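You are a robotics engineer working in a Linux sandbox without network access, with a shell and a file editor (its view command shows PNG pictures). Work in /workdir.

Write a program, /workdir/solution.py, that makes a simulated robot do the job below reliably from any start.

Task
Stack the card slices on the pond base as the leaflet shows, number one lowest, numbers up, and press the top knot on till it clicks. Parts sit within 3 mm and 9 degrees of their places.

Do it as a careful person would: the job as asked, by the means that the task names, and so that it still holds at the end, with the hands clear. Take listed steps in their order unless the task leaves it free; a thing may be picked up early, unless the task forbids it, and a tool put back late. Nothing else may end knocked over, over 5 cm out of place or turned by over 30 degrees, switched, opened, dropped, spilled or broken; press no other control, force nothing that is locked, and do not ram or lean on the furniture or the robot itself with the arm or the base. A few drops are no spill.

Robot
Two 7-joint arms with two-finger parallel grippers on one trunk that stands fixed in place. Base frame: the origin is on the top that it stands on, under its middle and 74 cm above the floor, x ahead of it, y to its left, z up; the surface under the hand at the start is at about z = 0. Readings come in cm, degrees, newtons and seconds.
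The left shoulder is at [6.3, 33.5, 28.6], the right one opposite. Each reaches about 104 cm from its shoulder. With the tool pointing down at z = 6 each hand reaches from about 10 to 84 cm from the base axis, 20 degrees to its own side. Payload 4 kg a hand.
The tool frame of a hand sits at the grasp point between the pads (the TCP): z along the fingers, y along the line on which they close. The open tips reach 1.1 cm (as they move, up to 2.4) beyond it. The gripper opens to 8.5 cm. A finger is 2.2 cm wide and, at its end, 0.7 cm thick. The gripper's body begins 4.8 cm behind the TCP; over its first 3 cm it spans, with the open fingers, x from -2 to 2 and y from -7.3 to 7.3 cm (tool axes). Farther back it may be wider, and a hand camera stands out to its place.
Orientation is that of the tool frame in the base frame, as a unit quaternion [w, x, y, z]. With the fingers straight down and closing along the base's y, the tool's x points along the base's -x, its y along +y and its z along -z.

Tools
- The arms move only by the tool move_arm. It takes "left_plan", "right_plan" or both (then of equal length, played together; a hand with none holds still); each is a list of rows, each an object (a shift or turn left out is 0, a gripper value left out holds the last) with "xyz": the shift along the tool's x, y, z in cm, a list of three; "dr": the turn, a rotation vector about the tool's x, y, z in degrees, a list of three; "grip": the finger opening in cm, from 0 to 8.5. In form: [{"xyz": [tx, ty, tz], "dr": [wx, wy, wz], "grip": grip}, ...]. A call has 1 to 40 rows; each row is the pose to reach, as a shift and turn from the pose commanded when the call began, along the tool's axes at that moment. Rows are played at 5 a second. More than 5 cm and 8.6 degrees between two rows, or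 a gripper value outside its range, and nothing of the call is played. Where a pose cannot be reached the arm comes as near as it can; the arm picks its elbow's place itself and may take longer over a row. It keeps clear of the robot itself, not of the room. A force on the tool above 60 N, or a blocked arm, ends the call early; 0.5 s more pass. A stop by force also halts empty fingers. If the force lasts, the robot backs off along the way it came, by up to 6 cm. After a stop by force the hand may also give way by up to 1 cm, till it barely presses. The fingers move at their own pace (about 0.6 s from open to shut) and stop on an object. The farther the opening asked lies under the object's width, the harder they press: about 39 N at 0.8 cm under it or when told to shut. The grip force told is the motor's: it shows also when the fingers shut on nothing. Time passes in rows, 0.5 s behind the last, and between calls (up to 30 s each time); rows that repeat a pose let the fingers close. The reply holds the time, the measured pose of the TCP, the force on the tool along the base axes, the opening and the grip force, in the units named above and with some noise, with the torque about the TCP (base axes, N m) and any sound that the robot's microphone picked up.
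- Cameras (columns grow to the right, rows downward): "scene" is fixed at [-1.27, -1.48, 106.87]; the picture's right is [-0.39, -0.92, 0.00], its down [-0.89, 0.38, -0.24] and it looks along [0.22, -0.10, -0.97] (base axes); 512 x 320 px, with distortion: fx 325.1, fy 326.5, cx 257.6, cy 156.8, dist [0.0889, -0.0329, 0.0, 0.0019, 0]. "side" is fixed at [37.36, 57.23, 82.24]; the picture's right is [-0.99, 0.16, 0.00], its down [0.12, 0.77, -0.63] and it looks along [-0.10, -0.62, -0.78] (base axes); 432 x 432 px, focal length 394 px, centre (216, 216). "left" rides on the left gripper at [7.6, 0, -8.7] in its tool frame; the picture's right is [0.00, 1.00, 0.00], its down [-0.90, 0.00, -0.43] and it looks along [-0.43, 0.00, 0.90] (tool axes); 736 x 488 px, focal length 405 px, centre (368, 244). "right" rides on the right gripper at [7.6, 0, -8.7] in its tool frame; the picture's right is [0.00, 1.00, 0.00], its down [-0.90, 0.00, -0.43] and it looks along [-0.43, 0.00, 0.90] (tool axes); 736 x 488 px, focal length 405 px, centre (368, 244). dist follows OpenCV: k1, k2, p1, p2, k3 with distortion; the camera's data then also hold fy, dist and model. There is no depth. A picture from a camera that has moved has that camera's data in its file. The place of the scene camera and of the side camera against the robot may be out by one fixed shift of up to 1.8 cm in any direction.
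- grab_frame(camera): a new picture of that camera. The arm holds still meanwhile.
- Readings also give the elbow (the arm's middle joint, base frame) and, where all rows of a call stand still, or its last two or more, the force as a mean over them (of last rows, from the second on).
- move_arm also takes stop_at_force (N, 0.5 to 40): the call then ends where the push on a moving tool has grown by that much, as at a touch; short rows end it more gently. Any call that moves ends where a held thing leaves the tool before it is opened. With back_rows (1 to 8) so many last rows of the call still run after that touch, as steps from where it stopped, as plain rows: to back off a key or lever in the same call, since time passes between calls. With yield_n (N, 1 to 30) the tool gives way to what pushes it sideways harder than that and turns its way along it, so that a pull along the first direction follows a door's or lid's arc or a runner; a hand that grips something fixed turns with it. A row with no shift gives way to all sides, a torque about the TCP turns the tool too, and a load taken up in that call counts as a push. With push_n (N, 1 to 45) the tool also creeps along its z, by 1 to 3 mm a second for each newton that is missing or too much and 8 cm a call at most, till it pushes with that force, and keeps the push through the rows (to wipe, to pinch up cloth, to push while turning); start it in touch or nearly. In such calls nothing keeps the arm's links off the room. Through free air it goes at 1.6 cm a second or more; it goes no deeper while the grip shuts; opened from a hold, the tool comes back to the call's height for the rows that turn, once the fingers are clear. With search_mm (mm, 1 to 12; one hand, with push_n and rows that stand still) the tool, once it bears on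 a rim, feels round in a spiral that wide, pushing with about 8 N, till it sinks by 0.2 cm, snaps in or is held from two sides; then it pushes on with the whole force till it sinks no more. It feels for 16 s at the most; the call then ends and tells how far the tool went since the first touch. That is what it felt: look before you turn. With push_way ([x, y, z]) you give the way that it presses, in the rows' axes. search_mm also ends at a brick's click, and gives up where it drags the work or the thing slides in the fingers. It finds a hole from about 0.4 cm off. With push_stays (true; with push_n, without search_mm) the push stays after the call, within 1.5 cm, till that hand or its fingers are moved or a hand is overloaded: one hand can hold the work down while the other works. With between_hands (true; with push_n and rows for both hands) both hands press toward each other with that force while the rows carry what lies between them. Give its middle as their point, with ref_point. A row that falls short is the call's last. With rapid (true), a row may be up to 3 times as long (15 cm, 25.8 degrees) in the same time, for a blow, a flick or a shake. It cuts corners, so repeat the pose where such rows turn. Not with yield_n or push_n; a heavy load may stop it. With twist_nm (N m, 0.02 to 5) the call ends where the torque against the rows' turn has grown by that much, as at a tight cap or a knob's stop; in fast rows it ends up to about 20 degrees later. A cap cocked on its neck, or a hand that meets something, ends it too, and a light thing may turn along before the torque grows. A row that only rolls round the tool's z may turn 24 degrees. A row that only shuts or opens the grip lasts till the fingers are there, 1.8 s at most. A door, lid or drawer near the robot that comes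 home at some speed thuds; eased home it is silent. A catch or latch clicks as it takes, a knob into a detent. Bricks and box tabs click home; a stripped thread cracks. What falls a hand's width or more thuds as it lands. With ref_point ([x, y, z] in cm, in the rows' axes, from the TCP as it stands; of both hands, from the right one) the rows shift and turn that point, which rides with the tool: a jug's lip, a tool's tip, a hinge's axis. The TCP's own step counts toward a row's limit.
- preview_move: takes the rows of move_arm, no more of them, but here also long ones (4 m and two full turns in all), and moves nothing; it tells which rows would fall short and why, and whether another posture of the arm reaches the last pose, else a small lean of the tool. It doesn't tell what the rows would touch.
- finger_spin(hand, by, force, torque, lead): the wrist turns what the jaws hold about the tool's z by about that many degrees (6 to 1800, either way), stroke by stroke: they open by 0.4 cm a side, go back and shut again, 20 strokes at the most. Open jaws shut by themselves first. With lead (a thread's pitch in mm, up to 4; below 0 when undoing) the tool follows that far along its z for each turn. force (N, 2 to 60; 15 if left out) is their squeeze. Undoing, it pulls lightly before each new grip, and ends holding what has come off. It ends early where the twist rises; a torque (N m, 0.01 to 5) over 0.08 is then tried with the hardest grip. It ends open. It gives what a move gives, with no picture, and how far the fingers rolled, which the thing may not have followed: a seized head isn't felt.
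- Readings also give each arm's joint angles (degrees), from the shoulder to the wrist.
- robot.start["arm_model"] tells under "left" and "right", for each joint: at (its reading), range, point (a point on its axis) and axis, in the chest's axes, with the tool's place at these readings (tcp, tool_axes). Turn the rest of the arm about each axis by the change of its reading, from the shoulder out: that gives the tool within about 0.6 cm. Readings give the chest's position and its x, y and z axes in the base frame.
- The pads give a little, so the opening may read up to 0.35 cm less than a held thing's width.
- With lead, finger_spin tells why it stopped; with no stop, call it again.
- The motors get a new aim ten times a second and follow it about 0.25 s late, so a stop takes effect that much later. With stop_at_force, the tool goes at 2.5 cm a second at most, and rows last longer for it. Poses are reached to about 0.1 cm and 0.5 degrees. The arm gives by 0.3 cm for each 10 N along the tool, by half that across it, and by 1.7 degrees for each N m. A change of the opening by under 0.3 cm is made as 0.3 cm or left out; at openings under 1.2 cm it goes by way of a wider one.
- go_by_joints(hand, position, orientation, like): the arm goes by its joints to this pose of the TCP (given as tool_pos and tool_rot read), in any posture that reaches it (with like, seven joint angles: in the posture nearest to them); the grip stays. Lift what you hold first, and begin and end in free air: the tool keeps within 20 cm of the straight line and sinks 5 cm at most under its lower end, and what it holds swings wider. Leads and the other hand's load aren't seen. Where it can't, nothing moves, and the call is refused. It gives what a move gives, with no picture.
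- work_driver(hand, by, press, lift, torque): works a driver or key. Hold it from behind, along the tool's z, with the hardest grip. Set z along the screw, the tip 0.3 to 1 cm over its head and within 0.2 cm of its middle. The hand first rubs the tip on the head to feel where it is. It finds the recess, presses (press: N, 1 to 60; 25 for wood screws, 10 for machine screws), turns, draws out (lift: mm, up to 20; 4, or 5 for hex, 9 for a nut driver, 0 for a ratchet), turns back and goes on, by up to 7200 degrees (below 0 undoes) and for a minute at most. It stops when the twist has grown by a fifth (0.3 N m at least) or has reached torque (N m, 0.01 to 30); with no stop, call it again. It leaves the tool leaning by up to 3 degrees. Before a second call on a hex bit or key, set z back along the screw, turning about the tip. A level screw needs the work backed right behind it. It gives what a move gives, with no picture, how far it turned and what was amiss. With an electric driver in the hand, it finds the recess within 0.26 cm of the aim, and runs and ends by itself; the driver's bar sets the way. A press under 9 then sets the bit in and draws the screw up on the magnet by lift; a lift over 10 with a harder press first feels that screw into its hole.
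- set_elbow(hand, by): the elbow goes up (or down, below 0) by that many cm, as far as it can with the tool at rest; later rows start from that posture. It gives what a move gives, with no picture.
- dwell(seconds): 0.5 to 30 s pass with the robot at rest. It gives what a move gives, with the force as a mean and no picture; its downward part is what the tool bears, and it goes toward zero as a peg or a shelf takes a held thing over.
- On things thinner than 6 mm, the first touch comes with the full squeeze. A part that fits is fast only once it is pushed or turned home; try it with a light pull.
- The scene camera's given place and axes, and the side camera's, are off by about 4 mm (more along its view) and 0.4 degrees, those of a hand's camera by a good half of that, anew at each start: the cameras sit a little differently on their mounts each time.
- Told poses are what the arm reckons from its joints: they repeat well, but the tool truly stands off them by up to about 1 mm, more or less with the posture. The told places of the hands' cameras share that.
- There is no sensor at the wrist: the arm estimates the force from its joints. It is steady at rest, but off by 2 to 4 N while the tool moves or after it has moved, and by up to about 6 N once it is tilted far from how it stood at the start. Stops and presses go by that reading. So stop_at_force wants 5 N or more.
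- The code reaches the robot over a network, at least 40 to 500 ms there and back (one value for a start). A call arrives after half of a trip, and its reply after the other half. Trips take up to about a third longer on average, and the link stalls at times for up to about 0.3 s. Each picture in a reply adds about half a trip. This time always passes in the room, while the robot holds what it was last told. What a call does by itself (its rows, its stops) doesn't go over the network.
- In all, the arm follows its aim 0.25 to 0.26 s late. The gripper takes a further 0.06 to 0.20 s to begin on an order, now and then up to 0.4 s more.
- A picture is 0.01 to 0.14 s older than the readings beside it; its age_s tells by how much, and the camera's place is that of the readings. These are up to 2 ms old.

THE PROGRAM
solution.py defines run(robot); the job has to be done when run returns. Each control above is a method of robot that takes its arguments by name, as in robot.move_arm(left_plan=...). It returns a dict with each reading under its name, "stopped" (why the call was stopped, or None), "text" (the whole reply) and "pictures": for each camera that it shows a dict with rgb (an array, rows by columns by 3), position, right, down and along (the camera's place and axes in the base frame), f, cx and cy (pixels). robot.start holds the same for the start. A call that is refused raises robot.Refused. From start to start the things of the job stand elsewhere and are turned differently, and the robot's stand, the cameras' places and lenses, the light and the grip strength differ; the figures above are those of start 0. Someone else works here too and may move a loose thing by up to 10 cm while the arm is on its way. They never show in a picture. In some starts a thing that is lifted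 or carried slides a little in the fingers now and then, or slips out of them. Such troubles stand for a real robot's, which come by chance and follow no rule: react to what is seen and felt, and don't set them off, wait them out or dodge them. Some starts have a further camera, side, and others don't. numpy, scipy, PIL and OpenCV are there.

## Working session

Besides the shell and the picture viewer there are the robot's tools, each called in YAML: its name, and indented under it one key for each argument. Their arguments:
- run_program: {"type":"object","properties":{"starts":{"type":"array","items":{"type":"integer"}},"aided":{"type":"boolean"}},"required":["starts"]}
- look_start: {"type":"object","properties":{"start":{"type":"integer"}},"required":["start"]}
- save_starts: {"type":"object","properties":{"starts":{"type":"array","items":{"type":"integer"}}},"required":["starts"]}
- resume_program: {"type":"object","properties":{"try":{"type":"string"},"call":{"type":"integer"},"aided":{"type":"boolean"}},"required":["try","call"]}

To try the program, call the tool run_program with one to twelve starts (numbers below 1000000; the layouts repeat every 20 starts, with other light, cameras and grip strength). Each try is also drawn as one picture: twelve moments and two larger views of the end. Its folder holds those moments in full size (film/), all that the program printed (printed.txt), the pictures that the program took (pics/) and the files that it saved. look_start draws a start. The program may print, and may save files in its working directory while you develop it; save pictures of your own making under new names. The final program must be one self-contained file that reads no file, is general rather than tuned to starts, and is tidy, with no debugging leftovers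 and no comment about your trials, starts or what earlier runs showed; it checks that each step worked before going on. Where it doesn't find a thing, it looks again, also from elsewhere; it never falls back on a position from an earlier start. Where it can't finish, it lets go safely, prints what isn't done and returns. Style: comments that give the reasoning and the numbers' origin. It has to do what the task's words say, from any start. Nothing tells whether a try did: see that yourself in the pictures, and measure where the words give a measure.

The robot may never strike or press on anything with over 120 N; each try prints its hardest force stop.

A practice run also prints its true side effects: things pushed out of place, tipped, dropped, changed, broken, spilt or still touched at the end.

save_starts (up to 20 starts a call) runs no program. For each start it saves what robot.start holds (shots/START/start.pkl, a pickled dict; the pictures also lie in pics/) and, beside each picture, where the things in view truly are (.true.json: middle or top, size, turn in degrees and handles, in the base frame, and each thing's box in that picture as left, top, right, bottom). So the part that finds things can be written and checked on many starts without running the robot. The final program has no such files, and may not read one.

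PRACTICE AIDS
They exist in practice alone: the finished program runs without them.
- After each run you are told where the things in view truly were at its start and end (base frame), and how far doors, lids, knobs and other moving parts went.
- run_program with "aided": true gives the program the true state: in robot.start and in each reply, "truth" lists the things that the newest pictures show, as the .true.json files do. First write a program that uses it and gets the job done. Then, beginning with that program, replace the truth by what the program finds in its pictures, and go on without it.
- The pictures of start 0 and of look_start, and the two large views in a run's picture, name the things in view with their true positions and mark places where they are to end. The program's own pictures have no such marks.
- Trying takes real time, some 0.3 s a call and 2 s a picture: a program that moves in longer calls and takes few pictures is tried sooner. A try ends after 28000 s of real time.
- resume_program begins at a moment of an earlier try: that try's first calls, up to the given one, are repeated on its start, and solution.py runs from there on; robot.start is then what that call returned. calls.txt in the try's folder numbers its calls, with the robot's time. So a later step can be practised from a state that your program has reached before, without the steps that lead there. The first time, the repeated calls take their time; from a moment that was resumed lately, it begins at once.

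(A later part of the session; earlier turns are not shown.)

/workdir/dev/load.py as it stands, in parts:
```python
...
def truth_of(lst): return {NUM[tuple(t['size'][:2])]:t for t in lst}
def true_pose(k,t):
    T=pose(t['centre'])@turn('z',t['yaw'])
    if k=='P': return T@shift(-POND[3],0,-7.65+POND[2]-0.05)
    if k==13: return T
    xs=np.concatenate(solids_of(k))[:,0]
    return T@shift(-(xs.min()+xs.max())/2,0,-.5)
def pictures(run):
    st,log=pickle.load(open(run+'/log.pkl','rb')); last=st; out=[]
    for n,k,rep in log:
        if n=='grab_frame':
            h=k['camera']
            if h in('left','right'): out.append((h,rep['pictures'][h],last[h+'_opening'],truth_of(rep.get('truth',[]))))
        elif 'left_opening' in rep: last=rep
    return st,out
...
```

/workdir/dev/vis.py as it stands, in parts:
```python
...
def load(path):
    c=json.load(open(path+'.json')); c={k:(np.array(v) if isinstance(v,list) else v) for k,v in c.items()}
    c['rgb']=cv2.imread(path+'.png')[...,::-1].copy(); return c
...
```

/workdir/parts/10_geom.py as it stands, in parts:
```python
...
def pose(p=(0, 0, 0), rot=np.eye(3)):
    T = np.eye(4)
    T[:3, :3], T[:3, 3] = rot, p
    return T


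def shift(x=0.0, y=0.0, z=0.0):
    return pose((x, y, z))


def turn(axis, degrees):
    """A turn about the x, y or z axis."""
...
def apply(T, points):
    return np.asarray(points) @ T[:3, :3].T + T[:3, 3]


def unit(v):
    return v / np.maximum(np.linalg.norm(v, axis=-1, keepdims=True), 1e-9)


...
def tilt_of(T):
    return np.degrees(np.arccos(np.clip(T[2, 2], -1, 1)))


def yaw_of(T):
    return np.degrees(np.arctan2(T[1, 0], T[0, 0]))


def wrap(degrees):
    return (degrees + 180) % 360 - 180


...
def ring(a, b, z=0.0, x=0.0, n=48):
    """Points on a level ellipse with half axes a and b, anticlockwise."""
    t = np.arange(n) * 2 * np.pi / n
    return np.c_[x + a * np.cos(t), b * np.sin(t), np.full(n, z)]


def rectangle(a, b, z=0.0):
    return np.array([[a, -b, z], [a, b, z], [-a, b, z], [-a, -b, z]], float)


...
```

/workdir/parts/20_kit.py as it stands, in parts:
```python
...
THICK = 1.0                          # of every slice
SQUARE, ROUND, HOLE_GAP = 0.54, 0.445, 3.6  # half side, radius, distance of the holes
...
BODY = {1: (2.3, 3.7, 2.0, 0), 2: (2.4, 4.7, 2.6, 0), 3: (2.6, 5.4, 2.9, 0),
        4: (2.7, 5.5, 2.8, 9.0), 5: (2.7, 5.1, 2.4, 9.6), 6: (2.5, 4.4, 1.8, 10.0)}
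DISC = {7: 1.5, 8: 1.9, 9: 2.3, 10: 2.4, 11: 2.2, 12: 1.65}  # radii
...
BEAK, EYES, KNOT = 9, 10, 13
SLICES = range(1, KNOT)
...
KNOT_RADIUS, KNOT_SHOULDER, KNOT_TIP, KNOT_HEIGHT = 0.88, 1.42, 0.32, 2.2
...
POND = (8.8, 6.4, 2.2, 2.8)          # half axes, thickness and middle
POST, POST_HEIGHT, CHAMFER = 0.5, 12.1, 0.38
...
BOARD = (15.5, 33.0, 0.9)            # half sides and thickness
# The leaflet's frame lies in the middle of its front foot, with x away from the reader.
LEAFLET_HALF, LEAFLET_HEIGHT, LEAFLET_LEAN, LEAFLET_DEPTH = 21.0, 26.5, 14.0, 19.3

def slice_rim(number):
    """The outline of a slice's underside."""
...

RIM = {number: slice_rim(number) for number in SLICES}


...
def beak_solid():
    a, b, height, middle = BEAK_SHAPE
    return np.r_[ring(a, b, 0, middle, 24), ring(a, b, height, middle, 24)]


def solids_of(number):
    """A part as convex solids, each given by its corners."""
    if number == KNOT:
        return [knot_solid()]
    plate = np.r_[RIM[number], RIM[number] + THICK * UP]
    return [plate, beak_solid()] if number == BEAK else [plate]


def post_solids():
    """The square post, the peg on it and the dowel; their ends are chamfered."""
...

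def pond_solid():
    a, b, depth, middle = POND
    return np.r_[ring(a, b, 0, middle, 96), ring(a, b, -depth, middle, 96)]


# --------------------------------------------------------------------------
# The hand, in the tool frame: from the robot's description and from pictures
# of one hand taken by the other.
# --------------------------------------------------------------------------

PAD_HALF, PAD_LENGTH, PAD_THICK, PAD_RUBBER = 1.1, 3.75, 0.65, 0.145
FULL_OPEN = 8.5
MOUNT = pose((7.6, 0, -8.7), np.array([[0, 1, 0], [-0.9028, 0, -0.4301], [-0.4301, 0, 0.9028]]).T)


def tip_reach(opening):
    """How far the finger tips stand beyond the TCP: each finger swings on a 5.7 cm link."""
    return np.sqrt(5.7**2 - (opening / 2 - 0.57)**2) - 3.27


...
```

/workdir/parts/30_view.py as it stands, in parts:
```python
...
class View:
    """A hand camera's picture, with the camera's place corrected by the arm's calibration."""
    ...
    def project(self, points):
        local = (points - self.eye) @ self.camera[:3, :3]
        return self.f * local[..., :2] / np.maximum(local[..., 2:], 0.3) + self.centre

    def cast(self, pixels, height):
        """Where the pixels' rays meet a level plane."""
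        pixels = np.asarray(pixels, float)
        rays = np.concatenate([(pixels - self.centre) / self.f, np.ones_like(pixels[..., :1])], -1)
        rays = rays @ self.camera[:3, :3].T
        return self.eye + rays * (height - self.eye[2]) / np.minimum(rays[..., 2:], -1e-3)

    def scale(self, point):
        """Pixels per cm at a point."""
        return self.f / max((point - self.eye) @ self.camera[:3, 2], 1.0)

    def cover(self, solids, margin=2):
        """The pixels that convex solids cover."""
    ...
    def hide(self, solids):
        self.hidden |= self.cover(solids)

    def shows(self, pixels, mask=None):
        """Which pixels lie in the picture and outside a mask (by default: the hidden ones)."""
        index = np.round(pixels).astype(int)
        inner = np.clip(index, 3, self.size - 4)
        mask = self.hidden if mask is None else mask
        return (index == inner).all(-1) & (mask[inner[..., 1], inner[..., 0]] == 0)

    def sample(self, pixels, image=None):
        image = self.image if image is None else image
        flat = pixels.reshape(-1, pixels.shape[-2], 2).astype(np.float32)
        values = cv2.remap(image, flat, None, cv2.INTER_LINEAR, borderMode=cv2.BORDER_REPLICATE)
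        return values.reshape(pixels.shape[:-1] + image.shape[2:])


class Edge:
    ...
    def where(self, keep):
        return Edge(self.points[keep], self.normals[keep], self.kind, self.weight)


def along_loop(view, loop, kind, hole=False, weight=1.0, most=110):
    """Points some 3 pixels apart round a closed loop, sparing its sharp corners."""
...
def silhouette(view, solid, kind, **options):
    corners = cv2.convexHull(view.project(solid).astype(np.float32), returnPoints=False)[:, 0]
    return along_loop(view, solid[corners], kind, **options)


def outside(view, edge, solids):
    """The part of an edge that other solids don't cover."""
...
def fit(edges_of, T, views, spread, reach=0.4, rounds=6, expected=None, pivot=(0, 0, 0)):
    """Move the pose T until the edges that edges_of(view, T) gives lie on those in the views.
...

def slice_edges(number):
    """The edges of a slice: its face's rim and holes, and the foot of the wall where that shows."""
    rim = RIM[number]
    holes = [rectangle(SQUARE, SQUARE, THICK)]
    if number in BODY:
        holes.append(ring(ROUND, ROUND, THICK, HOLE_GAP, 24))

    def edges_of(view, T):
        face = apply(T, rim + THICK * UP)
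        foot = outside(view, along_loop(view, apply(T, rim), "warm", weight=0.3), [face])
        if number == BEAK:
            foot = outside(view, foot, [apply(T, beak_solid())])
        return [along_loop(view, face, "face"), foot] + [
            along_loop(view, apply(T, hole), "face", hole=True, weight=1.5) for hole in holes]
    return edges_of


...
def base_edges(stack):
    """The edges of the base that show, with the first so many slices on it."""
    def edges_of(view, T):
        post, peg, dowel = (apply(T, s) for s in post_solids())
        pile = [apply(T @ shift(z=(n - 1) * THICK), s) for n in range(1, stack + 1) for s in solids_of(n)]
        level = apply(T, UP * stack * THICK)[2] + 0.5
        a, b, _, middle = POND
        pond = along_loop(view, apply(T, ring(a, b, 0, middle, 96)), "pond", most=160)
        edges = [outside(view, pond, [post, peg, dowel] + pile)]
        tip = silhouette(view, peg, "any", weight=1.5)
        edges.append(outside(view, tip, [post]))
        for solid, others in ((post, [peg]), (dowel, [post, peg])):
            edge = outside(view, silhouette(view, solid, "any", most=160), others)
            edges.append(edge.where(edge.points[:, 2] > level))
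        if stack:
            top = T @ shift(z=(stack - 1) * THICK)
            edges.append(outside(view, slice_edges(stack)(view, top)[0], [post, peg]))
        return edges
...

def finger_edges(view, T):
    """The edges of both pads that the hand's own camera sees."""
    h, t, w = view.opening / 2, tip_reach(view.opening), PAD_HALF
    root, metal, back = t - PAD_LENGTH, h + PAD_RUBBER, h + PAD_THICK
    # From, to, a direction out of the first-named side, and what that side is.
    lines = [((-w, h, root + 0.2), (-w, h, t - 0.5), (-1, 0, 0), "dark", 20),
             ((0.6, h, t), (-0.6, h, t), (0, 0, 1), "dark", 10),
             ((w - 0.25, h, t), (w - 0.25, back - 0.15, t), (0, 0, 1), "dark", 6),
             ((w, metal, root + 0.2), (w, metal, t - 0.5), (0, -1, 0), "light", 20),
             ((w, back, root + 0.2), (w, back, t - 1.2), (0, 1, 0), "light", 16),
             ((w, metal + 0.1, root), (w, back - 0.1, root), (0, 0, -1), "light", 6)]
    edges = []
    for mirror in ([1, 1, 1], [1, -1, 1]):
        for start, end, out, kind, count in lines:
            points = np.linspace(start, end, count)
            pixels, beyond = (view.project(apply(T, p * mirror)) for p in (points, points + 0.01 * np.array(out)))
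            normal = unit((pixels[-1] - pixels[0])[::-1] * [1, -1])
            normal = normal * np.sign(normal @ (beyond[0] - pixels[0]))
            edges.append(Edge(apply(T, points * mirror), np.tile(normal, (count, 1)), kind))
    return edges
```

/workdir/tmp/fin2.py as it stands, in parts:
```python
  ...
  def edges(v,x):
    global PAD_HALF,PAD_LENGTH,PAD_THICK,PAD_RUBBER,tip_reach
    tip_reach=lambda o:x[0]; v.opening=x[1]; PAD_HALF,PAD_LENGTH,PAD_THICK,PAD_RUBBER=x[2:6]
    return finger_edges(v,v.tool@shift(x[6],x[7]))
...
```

View /workdir/tmp/m.png

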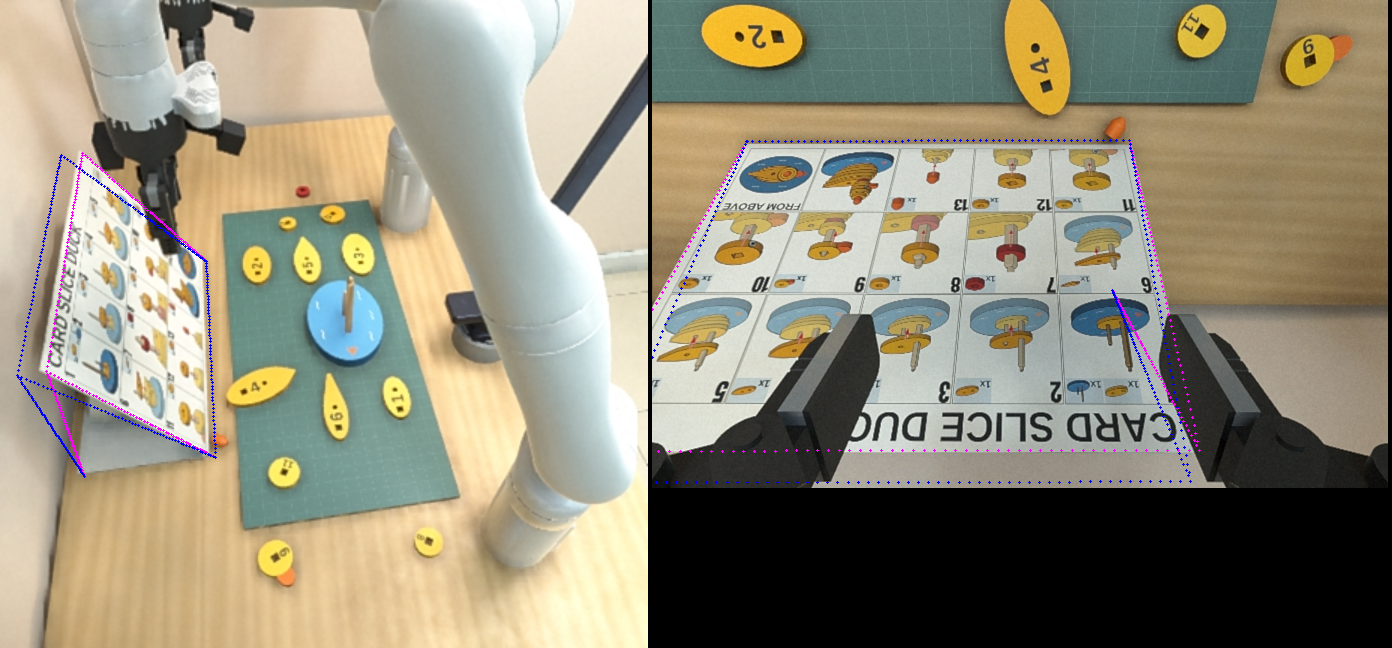

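```bash
cd /workdir; python3 - <<'EOF'
s=open('parts/20_kit.py').read()
s=s.replace("LEAFLET_HALF, LEAFLET_HEIGHT, LEAFLET_LEAN, LEAFLET_DEPTH = 21.0, 26.5, 14.0, 19.3",
"LEAFLET_HALF, LEAFLET_FOOT, LEAFLET_HEIGHT, LEAFLET_LEAN, LEAFLET_DEPTH = 21.0, 0.5, 26.5, 30.0, 19.3")
s=s.replace('''def pond_solid():
    a, b, depth, middle = POND
    return np.r_[ring(a, b, 0, middle, 96), ring(a, b, -depth, middle, 96)]
''','''def pond_solid():
    return np.r_[POND_RIM, POND_RIM - POND[2] * UP]


def leaflet_face(height=LEAFLET_HEIGHT):
    """The corners of the printed sheet, up to that height."""
    back = (height - LEAFLET_FOOT) * np.tan(np.radians(LEAFLET_LEAN))
    return np.array([[0, LEAFLET_HALF, LEAFLET_FOOT], [0, -LEAFLET_HALF, LEAFLET_FOOT],
                     [back, -LEAFLET_HALF, height], [back, LEAFLET_HALF, height]])


def leaflet_solid():
    return np.r_[leaflet_face(), rectangle(LEAFLET_DEPTH / 2, LEAFLET_HALF) + [LEAFLET_DEPTH / 2, 0, 0]]


def middle_of(number):
    return np.array([BODY[number][0] if number in BODY else 0.0, 0.0,
                     KNOT_HEIGHT / 2 if number == KNOT else THICK / 2])
''')
s=s.replace('''RIM = {number: slice_rim(number) for number in SLICES}
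''','''def spaced(loop, step):
    """Points at even steps round a closed loop."""
    loop = np.r_[loop, loop[:1]]
    way = np.r_[0, np.cumsum(np.linalg.norm(np.diff(loop, axis=0), axis=1))]
    at = np.linspace(0, way[-1], int(np.ceil(way[-1] / step)), endpoint=False)
    return np.stack([np.interp(at, way, column) for column in loop.T], 1)


def outwards(loop):
    """The normals of a level loop that runs anticlockwise."""
    return unit(np.cross(np.roll(loop, -1, 0) - np.roll(loop, 1, 0), UP))


RIM = {number: slice_rim(number) for number in SLICES}
POND_RIM = ring(POND[0], POND[1], 0, POND[3], 96)
''')
open('parts/20_kit.py','w').write(s)
s=open('parts/30_view.py').read()
s=s.replace('''        a, b, _, middle = POND
        pond = along_loop(view, apply(T, ring(a, b, 0, middle, 96)), "pond", most=160)''','''        pond = along_loop(view, apply(T, POND_RIM), "pond", most=160)''')
s=s.replace('''        if number == BEAK:
            foot = outside(view, foot, [apply(T, beak_solid())])
        return [along_loop(view, face, "face"), foot] + [
            along_loop(view, apply(T, hole), "face", hole=True, weight=1.5) for hole in holes]
    return edges_of
''','''        edges = [along_loop(view, face, "face")]
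        if not plain:
            edges += [along_loop(view, apply(T, hole), "face", hole=True, weight=1.5) for hole in holes]
        if number == BEAK and not plain:
            beak = apply(T, beak_solid())
            foot = outside(view, foot, [beak])
            edges.append(outside(view, silhouette(view, beak, "orange", weight=0.5), [face, apply(T, rim)]))
        return edges + [foot]
    return edges_of
''').replace('''def slice_edges(number):
    """The edges of a slice: its face's rim and holes, and the foot of the wall where that shows."""''','''def slice_edges(number, plain=False):
    """A slice's rim, its wall's foot where that shows and, unless plain, its holes and beak."""''')
s=s.replace('''def finger_edges(view, T):''','''def board_edges(view, T):
    return [along_loop(view, apply(T, spaced(rectangle(*BOARD), 2.0)), "cool", most=300)]


def leaflet_edges(view, T):
    """The sheet's lower edge and the lower halves of its sides."""
    edge = along_loop(view, apply(T, spaced(leaflet_face(13.0), 2.0)), "cool", most=300)
    return [edge.where(edge.points[:, 2] < 12.0)]


def finger_edges(view, T):''')
s=s.replace('''        return self.f * local[..., :2] / np.maximum(local[..., 2:], 0.3) + self.centre
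''','''        return self.f * local[..., :2] / np.maximum(local[..., 2:], 0.3) + self.centre

    def ray(self, pixel):
        return unit(self.camera[:3, :3] @ np.r_[(pixel - self.centre) / self.f, 1])
''')
open('parts/30_view.py','w').write(s)
EOF
cat > parts/40_find.py <<'EOF'

# --------------------------------------------------------------------------
# Finding things that may lie anywhere on the table.
# --------------------------------------------------------------------------

TABLE = (0.0, 72.0, -66.0, 66.0)   # the x and y range that is searched
FLAT = (1.0, 1.0, 0.3, 0.05, 0.05, 5.0)   # spread of a thing that stands level
LOOSE = (0.6, 0.6, 0.8, 10.0, 10.0, 10.0)  # and of one that may lean on something


def table_grid(height, per_cm, area=TABLE):
    x, y = np.arange(area[0], area[1], 1 / per_cm), np.arange(area[2], area[3], 1 / per_cm)
    return np.stack(np.broadcast_arrays(x[None], y[:, None], height), -1)


def best_place(views, points, normals, colour, yaws):
    """Slide a level outline over the table to where that mix of colours falls most along its normals."""
    per_cm = 2
    grid = table_grid(points[0, 2], per_cm)
    slopes, count = 0, 0
    for view in views:
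        pixels = view.project(grid)
        shown = cv2.erode(view.shows(pixels).astype(np.uint8), np.ones((5, 5), np.uint8))
        level = cv2.GaussianBlur(view.sample(pixels) @ np.float32(colour), (0, 0), 0.8)
        slope = np.stack(np.gradient(level)[::-1])
        slopes = slopes + shown * slope / np.maximum(np.hypot(*slope), 8)  # strong edges count alike
        count = count + shown
    slopes = (slopes / np.maximum(count, 1)).astype(np.float32)
    half = int(per_cm * np.linalg.norm(points[:, :2], axis=1).max()) + 2
    best = (-np.inf, None)
    for yaw in yaws:
        cells = np.round(apply(turn("z", yaw), points) * per_cm).astype(int) + half
        stencil = np.zeros((2 * half + 1, 2 * half + 1, 3), np.float32)
        np.add.at(stencil, (cells[:, 1], cells[:, 0]), apply(turn("z", yaw), -normals))
        score = sum(cv2.filter2D(slopes[i], -1, stencil[..., i], borderType=cv2.BORDER_CONSTANT) for i in (0, 1))
        cell = np.unravel_index(np.argmax(score), score.shape)
        if score[cell] > best[0]:
            best = (score[cell], shift(*grid[cell][:2]) @ turn("z", yaw))
    return best[1]


def quality(found):
    """The share of a fit's edges that lie in place, over all views."""
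    return np.sum(found.score * found.seen) / max(np.sum(found.seen), 0.3)


def find_board(views):
    rim = spaced(rectangle(*BOARD), 0.5)
    T = best_place(views, rim, outwards(rim), (-1, 0, 1), range(-90, 90, 3))
    found = fit(board_edges, T, views, (1.0, 1.0, 0.01, 0.05, 0.05, 3.0), reach=1.2)
    return found.pose if quality(found) > 0.4 else None


def find_leaflet(views):
    # The sheet's lower edge ends where it does: an edge that runs on counts against it.
    y = np.arange(-LEAFLET_HALF - 5, LEAFLET_HALF + 5.1, 0.5)
    points = np.c_[0 * y, y, 0 * y + LEAFLET_FOOT]
    normals = np.outer(np.where(abs(y) <= LEAFLET_HALF, 1, -3), [-1, 0, 0])
    T = best_place(views, points, normals, (-1, 0, 1), range(-60, 61, 3))
    found = fit(leaflet_edges, T, views, (1.0, 2.0, 0.01, 0.05, 0.05, 3.0), reach=1.5)
    return found.pose if quality(found) > 0.4 else None


def find_base(views, stack):
    """The pond's oval fits either way round; the posts tell which is right."""
    level = BOARD[2] + POND[2]
    rim = spaced(ring(POND[0], POND[1], level), 0.5)
    T = best_place(views, rim, outwards(rim), (0, 0, 1), range(0, 180, 10))
    fits = [fit(base_edges(stack), T @ turn("z", way) @ shift(-POND[3], 0, level), views, FLAT, reach=0.8, rounds=8)
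            for way in (0, 180)]
    found = max(fits, key=quality)
    return found.pose if quality(found) > 0.5 else None


def dark_spots(view):
    """The pixels of spots as large as a slice's hole that are dark among something bright and warm."""
    per_cm, (x, y) = 8, view.eye[:2]
    reach = 1.5 * view.eye[2]  # farther off, the view is too flat to show holes
    area = (max(x - reach, TABLE[0]), min(x + reach, TABLE[1]), max(y - reach, TABLE[2]), min(y + reach, TABLE[3]))
    pixels = view.project(table_grid(1.5, per_cm, area))
    image = cv2.GaussianBlur(view.sample(pixels), (0, 0), 0.8)
    filled = cv2.morphologyEx(image, cv2.MORPH_CLOSE, cv2.getStructuringElement(cv2.MORPH_ELLIPSE, (15, 15)))
    dark = cv2.GaussianBlur(1 - image[..., 0] / (filled[..., 0] + 1), (0, 0), 2.0)
    peak = (dark == cv2.dilate(dark, np.ones((9, 9), np.uint8))) & (dark > 0.15) & view.shows(pixels)
    spots = []
    for row, column in np.argwhere(peak & (filled[..., 0] > np.maximum(filled[..., 2] - 5, 90))):
        around = np.round(ring(0.95, 0.95, n=12)[:, :2] * per_cm).astype(int) + [row, column]
        around = np.clip(around, 0, np.array(dark.shape) - 1)
        reds = np.sort(image[around[:, 0], around[:, 1], 0])
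        if reds[3] > 1.2 * image[row, column, 0]:  # the number may darken a quarter of the ring
            spots.append(pixels[row, column])
    return spots


def leaning_normals():
    return np.array([UP] + [(turn("z", way) @ turn("y", lean))[:3, 2]
                            for lean, ways in ((13, 6), (26, 10), (39, 12)) for way in np.arange(ways) * 360 / ways])


def slice_guesses(view, spot, others, number, world):
    """Poses of a slice that has its square hole at that spot and rests on the ground there."""
    ray, normals = view.ray(spot), leaning_normals()
    around = view.cast(spot, 1.5) + np.r_[ring(2.5, 2.5, n=8), np.zeros((1, 3))]
    guesses = []
    for ground in np.unique(world.ground(around)):
        for other in ([view.ray(o) for o in others] if number in BODY else [None]):
            hole = np.tile(view.cast(spot, ground + THICK), (len(normals), 1))
            for _ in range(2):  # the hole's height and the slice's heading depend on each other
                heading = np.cross([0, 1, 0], normals)
                if other is not None:
                    depth = np.sum((hole - view.eye) * normals, 1) / np.minimum(normals @ other, -0.05)
                    heading = view.eye + depth[:, None] * other - hole
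                rots = np.stack([unit(heading), np.cross(normals, unit(heading)), normals], 2)
                height = ground + THICK * normals[:, 2] - (rots[:, 2] @ RIM[number].T).min(1)
                hole = view.eye + ray * ((height - view.eye[2]) / ray[2])[:, None]
            fits = abs(np.linalg.norm(heading, axis=1) - HOLE_GAP) < 0.4 if other is not None else height > 0
            guesses += [pose(p - THICK * r[:, 2], r) for p, r in zip(hole[fits], rots[fits])]
    return guesses


def best_guess(view, number, guesses):
    """The guess with the most of its rim between the face's colour and another, and that share."""
    rim = spaced(RIM[number], 0.5) + THICK * UP
    poses = np.array(guesses)
    pixels = [view.project(np.einsum("gij,pj->gpi", poses[:, :3, :3], rim + side * outwards(rim))
                           + poses[:, None, :3, 3]) for side in (-0.22, 0.22)]
    inner, outer = (view.sample(p) for p in pixels)
    face = np.median(inner, 1, keepdims=True)
    alike = np.clip(1.5 - np.linalg.norm(inner - face, axis=-1) / 50, 0, 1) * (inner[..., 0] > inner[..., 2] - 5)
    shown = view.shows(pixels[1])
    score = np.sum(shown * alike * np.clip(np.linalg.norm(outer - inner, axis=-1) / 30, 0, 1), 1)
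    score = score / np.maximum(shown.sum(1), 0.7 * len(rim)) - 0.3 * (1 - poses[:, 2, 2])
    return guesses[np.argmax(score)], score.max()


def number_box(number):
    """Points all over the printed number: between the holes, or beside a disc's hole."""
    if number in BODY:
        return table_grid(THICK, 8, (1.2, 2.6, -0.9, 0.9)).reshape(-1, 3)
    width = (0.2 if number < EYES else 0.33) * DISC[number]
    return table_grid(THICK, 12, (-width, width, -0.88 * DISC[number], -0.72)).reshape(-1, 3)


def darkness(views, T, points):
    """How much darker than the slice's face these points of it are, as a mean over the last axis."""
    total = weights = 0
    for view in views:
        pixels = view.project(apply(T, points))
        face = np.percentile(view.sample(view.project(apply(T, ring(1.1, 1.1, THICK))))[:, 0], 80)
        weight = view.shows(pixels) * view.scale(T[:3, 3])**2
        total = total + np.sum(weight * (1 - view.sample(pixels)[..., 0] / (face + 1)), -1)
        weights = weights + np.sum(weight, -1)
    return total / np.maximum(weights, 1e-6)


def turned_to_number(views, T, number):
    """Turn a disc about its axis till the square hole's corners and the number lie as printed."""
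    turns = [turn("z", yaw) for yaw in range(0, 360, 5)]
    compass = ring(0.63, 0.63, THICK, n=8)  # in the hole towards its corners, on the face between them
    corners, sides, printed = (darkness(views, T, np.array([apply(t, p) for t in turns]))
                               for p in (compass[1::2], compass[::2], number_box(number)))
    return T @ turns[np.argmax(corners - sides + printed)]


def fit_slice(views, T, number, spread=LOOSE, reach=0.4):
    """Fit a slice of which the place is roughly known, and of a disc not the heading."""
    pivot = middle_of(number)
    if number in DISC:
        plain = fit(slice_edges(number, plain=True), T, views, spread, reach, 4, pivot=pivot).pose
        T, reach = turned_to_number(views, plain, number), 0.15
    return fit(slice_edges(number), T, views, spread, reach, pivot=pivot)


def find_slices(view, numbers, world):
    """The slices with these numbers that a view shows, each as a fit."""
    spots = dark_spots(view)
    places = [view.cast(spot, 1.5) for spot in spots]
    fits, merit = {}, np.zeros((len(spots), KNOT))
    for i, spot in enumerate(spots):
        others = [s for s, p in zip(spots, places) if 0.5 < np.linalg.norm(p - places[i]) / HOLE_GAP < 1.4]
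        guesses = {n: slice_guesses(view, spot, others, n, world) for n in numbers}
        guesses = {n: best_guess(view, n, g) for n, g in guesses.items() if g}
        bar = max([0.4] + [0.85 * score for _, score in guesses.values()])
        for number, (T, score) in guesses.items():
            if score >= bar:
                found = fits[i, number] = fit_slice([view], T, number)
                # A slice of the wrong size fits too, but then it floats or is sunk in.
                merit[i, number] = quality(found) - 0.2 * max(abs(world.air_under(number, found.pose)) - 0.3, 0)
    chosen = {}
    pairs = zip(*linear_sum_assignment(np.where(merit > 0.45, merit, 0), maximize=True))
    for i, number in sorted(pairs, key=lambda pair: -merit[pair]):
        if merit[i, number] > 0.45:
            middle = apply(fits[i, number].pose, middle_of(number))
            if all(np.linalg.norm(apply(f.pose, middle_of(n)) - middle) > 2 for n, f in chosen.items()):
                chosen[int(number)] = fits[i, number]
    return chosen


def find_knot(view, world):
    """The knot as a fit, or None. The beak, the pond's arrow and the leaflet are orange too."""
    red, green, blue = np.moveaxis(cv2.GaussianBlur(view.image, (0, 0), 0.8), -1, 0)
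    # Between red and yellow in hue, and far more saturated than the wood.
    hue = (green - blue) / np.maximum(red - blue, 1)
    orange = (red > 80) & (red - blue > 0.45 * red) & (hue > 0.15) & (hue < 0.58)
    known = [apply(T, s) for n, T in world.parts.items() if n != KNOT for s in solids_of(n)]
    orange &= (view.cover(known + world.stack_solids(), 3) | view.hidden) == 0
    blobs = cv2.morphologyEx(orange.astype(np.uint8), cv2.MORPH_OPEN, np.ones((3, 3), np.uint8))
    _, _, stats, centres = cv2.connectedComponentsWithStats(blobs)
    best = None
    for area, pixel in zip(stats[1:, cv2.CC_STAT_AREA], centres[1:]):
        ground = world.ground(view.cast(pixel, KNOT_RADIUS))
        middle = view.cast(pixel, ground + KNOT_RADIUS)
        if 1.0 < area / view.scale(middle)**2 < 7.0:  # its outline covers 2.4 to 3.8 square cm
            found = fit_knot([view], middle)
            if abs(world.air_under(KNOT, found.pose)) < 1.2 and quality(found) > (quality(best) if best else 0.6):
                best = found
    return best


def fit_knot(views, middle):
    """The knot rests on its side, on its cone or on its foot, with any heading."""
    rests = [(0, 0)] + [(yaw, tilt) for yaw in range(0, 360, 45) for tilt in (90, 125)]
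    spread, pivot = (0.5, 0.5, 0.4, 12.0, 12.0, 25.0), middle_of(KNOT)
    starts = [pose(middle) @ turn("z", yaw) @ turn("y", tilt) @ pose(-pivot) for yaw, tilt in rests]
    return max((fit(knot_edges, T, views, spread, 0.4, 5, pivot=pivot) for T in starts), key=quality)
EOF
cat > parts/50_world.py <<'EOF'

# --------------------------------------------------------------------------
# What stands where, and how near a hand comes to it.
# --------------------------------------------------------------------------

class World:
    def __init__(self):
        self.board = self.leaflet = self.base = None
        self.parts = {}   # the poses of the loose parts, by number
        self.stack = 0    # how many slices are on the post

    def seat(self, number):
        return self.base @ shift(z=POST_HEIGHT if number == KNOT else (number - 1) * THICK)

    def stack_solids(self):
        solids = [apply(self.base, s) for s in post_solids() + [pond_solid()]]
        return solids + [apply(self.seat(n), s) for n in range(1, self.stack + 1) for s in solids_of(n)]

    def ground(self, points):
        """The height of the table, the board or the pond under these points."""
        on_board = (abs(apply(inv(self.board), points)[..., :2]) < BOARD[:2]).all(-1)
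        oval = (apply(inv(self.base), points)[..., :2] - [POND[3], 0]) / POND[:2]
        return np.where(np.sum(oval**2, -1) < 1, BOARD[2] + POND[2], on_board * BOARD[2])

    def air_under(self, number, T):
        """The gap between a part and what it should rest on; below 0 it would be sunk in."""
        points = apply(T, solids_of(number)[0])
        return np.min(points[:, 2] - self.ground(points))
EOF
cat >> dev/load.py <<'EOF'
def calib(p,op):
    v=View(p,MOUNT,op); v.hidden[:]=0; v.camera=MOUNT.copy(); v.eye=MOUNT[:3,3]
    f=fit(finger_edges,np.eye(4),[v],(.2,.2,.2,.25,.25,.25),reach=.35,rounds=8,pivot=MOUNT[:3,3])
    return inv(f.pose)@MOUNT
def true_leaflet(t): return pose([*t['centre'][:2],0])@turn('z',t['yaw']+90)@shift(-9.65)
def true_world(TT):
    w=World(); w.base=true_pose('P',TT['P']); w.leaflet=true_leaflet(TT['L']); w.board=pose([*TT['B']['centre'][:2],0])@turn('z',TT['B']['yaw']+90); return w
def centre_of(k,T):
    xs=np.concatenate(solids_of(k)); return apply(T,(xs.min(0)+xs.max(0))/2)
EOF
cat > tmp/det1.py <<'EOF'
exec(open('/workdir/dev/load.py').read())
for r in sorted(glob.glob('runs/00[45]*')):
    st,pics=pictures(r); TT=truth_of(st['truth'])
    m={h:calib(st['pictures'][h],st[h+'_opening']) for h in('left','right')}
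    V=[View(p,m[h],op) for h,p,op,_ in pics[:4]]; tw=true_world(TT); w=World()
    t0=time.time(); w.board=find_board(V); w.leaflet=find_leaflet(V)
    for v in V: v.hide([apply(w.leaflet,leaflet_solid())])
    w.base=find_base(V,0)
    print(r,[((a-b)[:3,3],round(wrap(yaw_of(a)-yaw_of(b)),1)) if a is not None else None for a,b in((w.board,tw.board),(w.leaflet,tw.leaflet),(w.base,tw.base))],round(time.time()-t0,1))
    for v,pc in zip(V,pics):
        t0=time.time(); F=find_slices(v,SLICES,w); w.parts.update({k:f.pose for k,f in F.items()}); t1=time.time()
        kn=find_knot(v,w)
        if kn: F[13]=kn
        vis_=[k for k in range(1,14) if k in TT and v.shows(v.project(np.array([TT[k]['centre']])))[0] and k not in F]
        print('  ',len(dark_spots(v)),'%.1f %.1f'%(t1-t0,time.time()-t1),' '.join('%d:%.2f/%.1f/%d/%d'%(k,quality(f),np.linalg.norm(centre_of(k,f.pose)-TT[k]['centre']),wrap(yaw_of(f.pose)-TT[k]['yaw']) if k<13 else 0,tilt_of(f.pose)-TT[k]['tilt']) for k,f in sorted(F.items()) if k in TT),'MISS',vis_)
EOF
python3 tmp/det1.py
```

```text
runs/004_start23 [(array([-0.009,  0.072, -0.   ]), np.float64(-0.1)), (array([ 0.017,  0.203, -0.   ]), np.float64(-0.4)), (array([0.036, 0.109, 0.049]), np.float64(0.0))] 5.3
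   17 2.9 0.3 6:0.87/2.3/3/19 8:1.00/0.4/0/6 9:0.99/0.2/0/1 11:0.89/0.6/0/0 MISS [1]
   7 1.1 0.6 7:0.94/0.7/-2/-8 10:0.82/0.4/0/1 12:0.77/1.1/0/-23 MISS []
   24 3.4 0.2 1:0.98/0.1/0/1 4:0.96/0.3/0/0 6:0.99/0.1/0/0 8:0.52/41.8/80/14 9:0.92/0.2/0/0 12:0.65/61.8/172/-15 MISS []
   15 2.0 0.4 2:0.99/0.5/1/3 3:1.00/0.2/0/1 5:1.00/0.2/0/1 7:0.95/0.7/0/2 10:0.93/0.3/0/1 12:1.00/0.3/4/0 13:0.99/1.1/0/-1 MISS []
runs/004_start29 [(array([0.016, 0.083, 0.006]), np.float64(0.3)), (array([ 20.928, -44.001,   0.   ]), np.float64(-0.1)), (array([-0.029, -0.055,  0.277]), np.float64(0.2))] 5.1
   32 4.1 0.3 1:1.00/0.1/0/1 6:1.00/0.4/0/3 7:0.55/48.0/78/12 8:1.00/0.2/0/2 9:0.98/0.5/0/0 11:1.00/0.3/0/0 MISS []
   2 0.5 0.2  MISS []
   82 8.8 1.4 1:0.98/0.2/0/0 4:0.94/0.1/0/1 5:1.00/0.2/0/1 6:0.99/0.2/0/1 7:0.74/42.5/-77/26 8:0.99/0.3/0/0 9:0.97/0.8/-1/0 10:0.47/12.1/-92/4 11:0.99/0.2/-1/0 12:0.62/26.7/103/-3 13:1.00/0.2/0/0 MISS [2, 3]
   32 3.1 0.2 2:1.00/0.3/0/0 3:1.00/0.2/0/0 5:1.00/0.3/0/0 7:0.94/0.4/-1/0 8:0.57/55.3/4/38 9:0.56/48.4/-132/11 10:0.99/0.3/1/0 12:0.63/0.3/-13/-26 MISS []
runs/005_start25 [(array([-0.03 , -0.129, -0.006]), np.float64(0.1)), (array([ 20.798, -44.   ,   0.   ]), np.float64(0.0)), (array([-0.061, -0.087,  0.085]), np.float64(-0.1))] 5.0
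   32 3.4 0.2 1:0.97/0.4/-1/3 6:1.00/0.2/0/1 8:0.95/0.2/0/0 9:0.99/0.3/0/0 11:1.00/0.2/0/14 12:0.62/58.9/-59/35 MISS []
   4 0.7 0.2 12:0.87/0.1/0/0 MISS []
   62 6.0 1.1 1:0.99/0.2/0/1 2:1.00/0.3/0/3 3:1.00/0.2/0/1 4:1.00/0.2/0/1 5:1.00/0.1/0/2 6:1.00/0.2/0/1 7:0.68/44.8/-14/45 8:0.91/0.1/-1/0 9:0.97/0.2/0/0 11:0.99/0.1/-4/0 12:0.46/40.1/176/14 13:0.95/0.2/0/6 MISS []
   32 3.0 0.6 2:1.00/0.1/0/0 3:1.00/0.1/0/0 5:1.00/0.2/0/0 7:0.97/0.4/1/0 9:0.56/56.0/-7/11 10:0.84/0.1/1/1 12:0.86/0.1/-3/2 13:0.99/0.1/0/-1 MISS []
runs/005_start26 [(array([ 0.055,  0.108, -0.004]), np.float64(0.1)), (array([ 20.898, -44.387,   0.   ]), np.float64(0.0)), (array([0.013, 0.108, 0.047]), np.float64(0.4))] 5.6
   20 2.8 0.2 6:0.88/2.2/-2/19 7:0.76/49.3/109/33 8:0.98/0.3/0/2 9:0.99/0.3/0/3 11:0.97/0.1/1/0 MISS [1]
   5 0.8 0.2 7:0.99/0.5/1/12 10:0.91/0.8/4/0 MISS []
   53 6.0 0.8 1:0.99/0.2/0/1 4:1.00/0.1/0/0 6:0.99/0.1/0/0 7:0.79/43.8/48/44 8:0.98/0.3/0/0 9:0.62/41.0/-86/31 10:0.97/62.1/19/-13 11:0.94/0.3/2/0 12:0.68/28.6/89/23 MISS []
   35 3.1 0.5 2:1.00/0.2/0/1 3:1.00/0.1/0/0 5:1.00/0.2/0/0 7:0.97/0.4/0/0 8:0.80/57.0/-160/28 9:0.61/51.8/-76/23 10:0.83/0.1/0/0 12:0.97/0.3/0/1 13:1.00/0.2/0/-1 MISS []Traceback (most recent call last):
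  File "/workdir/tmp/det1.py", line 7, in <module>
    for v in V: v.hide([apply(w.leaflet,leaflet_solid())])
                        ~~~~~^^^^^^^^^^^^^^^^^^^^^^^^^^^
  File "/workdir/parts/10_geom.py", line 46, in apply
    return np.asarray(points) @ T[:3, :3].T + T[:3, 3]
                                ~^^^^^^^^
TypeError: 'NoneType' object is not subscriptable
```

```bash
cd /workdir; python3 - <<'EOF'
s=open('parts/40_find.py').read()
old=s[s.index('def best_place('):s.index('def quality(')]
new='''def likely_places(views, points, normals, colour, yaws, count):
    """Slide a level outline over the table to where that mix of colours falls most along its normals."""
    per_cm = 1.5
    grid = table_grid(points[0, 2], per_cm)
    slopes = looks = 0
    for view in views:
        pixels = view.project(grid)
        shown = cv2.erode(view.shows(pixels).astype(np.uint8), np.ones((5, 5), np.uint8))
        level = cv2.GaussianBlur(view.sample(pixels) @ np.float32(colour), (0, 0), 0.8)
        slope = np.stack(np.gradient(level)[::-1])
        slopes = slopes + shown * slope / np.maximum(np.hypot(*slope), 8)  # strong edges count alike
        looks = looks + shown
    half = int(per_cm * np.linalg.norm(points[:, :2], axis=1).max()) + 2
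    slopes = np.pad(slopes / np.maximum(looks, 1), ((0, 0), (half, half), (half, half))).astype(np.float32)
    rows, columns = grid.shape[:2]
    scores = np.zeros((len(yaws), rows, columns), np.float32)
    for score, yaw in zip(scores, yaws):
        cells = np.round(apply(turn("z", yaw), points) * per_cm).astype(int) + half
        for (column, row, _), (x, y, _) in zip(cells, apply(turn("z", yaw), normals).astype(np.float32)):
            window = slopes[:, row:row + rows, column:column + columns]
            score -= x * window[0] + y * window[1]
    places = []
    for _ in range(count):
        i, row, column = np.unravel_index(np.argmax(scores), scores.shape)
        places.append(shift(*grid[row, column, :2]) @ turn("z", yaws[i]))
        scores[:, np.linalg.norm(grid - grid[row, column], axis=-1) < 8] = -np.inf
    return places


'''
s=s.replace(old,new)
old=s[s.index('def quality('):s.index('def dark_spots(')]
new='''def quality(found):
    """The share of a fit's edges in view that lie in place, over all views."""
    return np.sum(found.score * found.seen) / max(np.sum(found.seen), 0.3)


def best_fit(fits, bar):
    """Of the fits that are good enough, the pose with the most edges found; else None."""
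    fits = [found for found in fits if quality(found) > bar]
    return max(fits, key=lambda found: np.sum(found.score * found.seen)).pose if fits else None


def find_board(views):
    rim = spaced(rectangle(*BOARD), 1.5)
    places = likely_places(views, rim, outwards(rim), (-1, 0, 1), range(-90, 90, 3), 1)
    return best_fit([fit(board_edges, T, views, UPRIGHT, reach=1.2) for T in places], 0.4)


def find_leaflet(views):
    # The sheet's lower edge ends where it does: an edge that runs on counts against it.
    y = np.arange(-LEAFLET_HALF - 5, LEAFLET_HALF + 5.1)
    points = np.c_[0 * y, y, 0 * y + LEAFLET_FOOT]
    normals = np.outer(np.where(abs(y) <= LEAFLET_HALF, 1, -3), [-1, 0, 0])
    places = likely_places(views, points, normals, (-1, 0, 1), range(-60, 61, 3), 6)
    return best_fit([fit(leaflet_edges, T, views, UPRIGHT, reach=2.0, rounds=8) for T in places], 0.4)


def find_base(views, stack):
    """The pond's oval fits either way round; the posts tell which is right."""
    level = BOARD[2] + POND[2]
    rim = spaced(ring(POND[0], POND[1], level), 1.0)
    places = likely_places(views, rim, outwards(rim), (0, 0, 1), range(0, 180, 10), 1)
    starts = [T @ turn("z", way) @ shift(-POND[3], 0, level) for T in places for way in (0, 180)]
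    return best_fit([fit(base_edges(stack), T, views, LEVEL, reach=0.8, rounds=8) for T in starts], 0.5)


'''
s=s.replace(old,new)
s=s.replace('''FLAT = (1.0, 1.0, 0.3, 0.05, 0.05, 5.0)   # spread of a thing that stands level
LOOSE = (0.6, 0.6, 0.8, 10.0, 10.0, 10.0)  # and of one that may lean on something
''','''# Spreads for fits: a thing that stands on the table, one that stands level, one that may lean.
UPRIGHT = (2.0, 2.0, 0.01, 0.05, 0.05, 3.0)
LEVEL = (1.0, 1.0, 0.3, 0.05, 0.05, 5.0)
LOOSE = (0.6, 0.6, 0.8, 10.0, 10.0, 10.0)
''')
old=s[s.index('def leaning_normals('):s.index('def number_box(')]
new='''LEANS = np.array([(turn("z", way) @ turn("y", lean))[:3, 2] for lean, ways in ((0, 1), (13, 6), (26, 10), (39, 12))
                  for way in np.arange(ways) * 360 / ways])
RIM_STEPS = {number: spaced(RIM[number], 0.7 if number in BODY else 0.5) for number in SLICES}
RIM_BANDS = {number: np.array([rim + THICK * UP + side * outwards(rim) for side in (-0.22, 0.22)])
             for number, rim in RIM_STEPS.items()}


def slice_guesses(view, spot, others, number, grounds):
    """Poses of a slice that rests on the ground with its square hole at that spot.

    A body slice has its round hole at one of the other spots.
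    """
    others = others if number in BODY else [spot]
    cases = np.array([[*normal, *view.ray(other), ground] for other in others for ground in grounds for normal in LEANS])
    ray, normals, second, ground = view.ray(spot), cases[:, :3], cases[:, 3:6], cases[:, 6]
    height = ground + THICK
    for _ in range(2):  # the hole's height and the slice's heading depend on each other
        hole = view.eye + np.outer((height - view.eye[2]) / ray[2], ray)
        depth = np.sum((hole - view.eye) * normals, 1) / np.minimum(np.sum(normals * second, 1), -0.05)
        heading = view.eye + depth[:, None] * second - hole if number in BODY else np.cross([0, HOLE_GAP, 0], normals)
        rots = np.stack([unit(heading), np.cross(normals, unit(heading)), normals], 2)
        height = ground + THICK * normals[:, 2] - (rots[:, 2] @ RIM_STEPS[number].T).min(1)
    poses = np.tile(np.eye(4), (len(cases), 1, 1))
    poses[:, :3, :3], poses[:, :3, 3] = rots, hole - THICK * normals
    return poses[abs(np.linalg.norm(heading, axis=1) - HOLE_GAP) < 0.4] if number in BODY else poses


def best_guess(view, number, poses):
    """The pose with the most of its rim between the face's colour and another, and that share."""
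    pixels = view.project(RIM_BANDS[number][:, None] @ poses[:, :3, :3].transpose(0, 2, 1) + poses[:, None, :3, 3])
    inner, outer = view.sample(pixels)
    face = np.median(inner, 1, keepdims=True)
    alike = np.clip(1.5 - np.linalg.norm(inner - face, axis=-1) / 50, 0, 1) * (inner[..., 0] > inner[..., 2] - 5)
    shown = view.shows(pixels[1])
    score = np.sum(shown * alike * np.clip(np.linalg.norm(outer - inner, axis=-1) / 30, 0, 1), 1)
    score = score / np.maximum(shown.sum(1), 0.7 * shown.shape[1]) - 0.3 * (1 - poses[:, 2, 2])
    return poses[np.argmax(score)], score.max()


'''
s=s.replace(old,new)
s=s.replace('''        guesses = {n: slice_guesses(view, spot, others, n, world) for n in numbers}
        guesses = {n: best_guess(view, n, g) for n, g in guesses.items() if g}
''','''        grounds = np.unique(world.ground(places[i] + ring(2.5, 2.5, n=8)))
        guesses = {n: slice_guesses(view, spot, others, n, grounds) for n in numbers if others or n in DISC}
        guesses = {n: best_guess(view, n, poses) for n, poses in guesses.items() if len(poses)}
''')
s=s.replace("TABLE = (0.0, 72.0, -66.0, 66.0)","TABLE = (0.0, 70.0, -66.0, 66.0)")
open('parts/40_find.py','w').write(s)
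EOF
python3 -m cProfile -o tmp/prof tmp/det1.py | sed 's/np.float64//g; s/array//g'; python3 -c "
import pstats; pstats.Stats('tmp/prof').sort_stats('cumtime').print_stats(22)" | tail -24 | cut -c1-130
```

```text
runs/004_start23 [(([-0.009,  0.071, -0.   ]), (-0.1)), (([-34.293,   9.348,   0.   ]), (2.0)), None] 1.7
    516/1    0.012    0.000    4.104    4.104 {built-in method builtins.exec}
        1    0.001    0.001    4.104    4.104 tmp/det1.py:1(<module>)
       11    0.083    0.008    1.344    0.122 /workdir/parts/30_view.py:160(fit)
    628/6    0.008    0.000    1.230    0.205 <frozen importlib._bootstrap>:1349(_find_and_load)
    626/6    0.005    0.000    1.230    0.205 <frozen importlib._bootstrap>:1304(_find_and_load_unlocked)
    599/7    0.004    0.000    1.228    0.175 <frozen importlib._bootstrap>:911(_load_unlocked)
    489/7    0.003    0.000    1.227    0.175 <frozen importlib._bootstrap_external>:1017(exec_module)
  1471/14    0.006    0.000    1.224    0.087 <frozen importlib._bootstrap>:480(_call_with_frames_removed)
        1    0.000    0.000    1.211    1.211 /workdir/parts/10_geom.py:1(<module>)
   499/99    0.002    0.000    0.710    0.007 {built-in method builtins.__import__}
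  498/227    0.002    0.000    0.672    0.003 <frozen importlib._bootstrap>:1398(_handle_fromlist)
        3    0.570    0.190    0.662    0.221 /workdir/parts/40_find.py:18(likely_places)
        1    0.000    0.000    0.609    0.609 /workdir/parts/40_find.py:64(find_leaflet)
        1    0.000    0.000    0.559    0.559 /workdir/parts/40_find.py:73(find_base)
        1    0.000    0.000    0.532    0.532 /workdir/parts/40_find.py:58(find_board)
    88/57    0.000    0.000    0.502    0.009 <frozen importlib._bootstrap_external>:1323(exec_module)
    88/57    0.029    0.000    0.501    0.009 {built-in method _imp.exec_dynamic}
        1    0.001    0.001    0.501    0.501 /workdir/parts/40_find.py:179(find_slices)
        1    0.016    0.016    0.500    0.500 /workdir/parts/40_find.py:82(dark_spots)

Traceback (most recent call last):
  File "tmp/det1.py", line 11, in <module>
    t0=time.time(); F=find_slices(v,SLICES,w); w.parts.update({k:f.pose for k,f in F.items()}); t1=time.time()
                      ~~~~~~~~~~~^^^^^^^^^^^^
  File "/workdir/parts/40_find.py", line 186, in find_slices
    grounds = np.unique(world.ground(places[i] + ring(2.5, 2.5, n=8)))
                        ~~~~~~~~~~~~^^^^^^^^^^^^^^^^^^^^^^^^^^^^^^^^^
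  File "/workdir/parts/50_world.py", line 22, in ground
    oval = (apply(inv(self.base), points)[..., :2] - [POND[3], 0]) / POND[:2]
                  ~~~^^^^^^^^^^^
  File "/workdir/parts/10_geom.py", line 42, in inv
    return pose(-T[:3, :3].T @ T[:3, 3], T[:3, :3].T)
                 ~^^^^^^^^
TypeError: 'NoneType' object is not subscriptable
```

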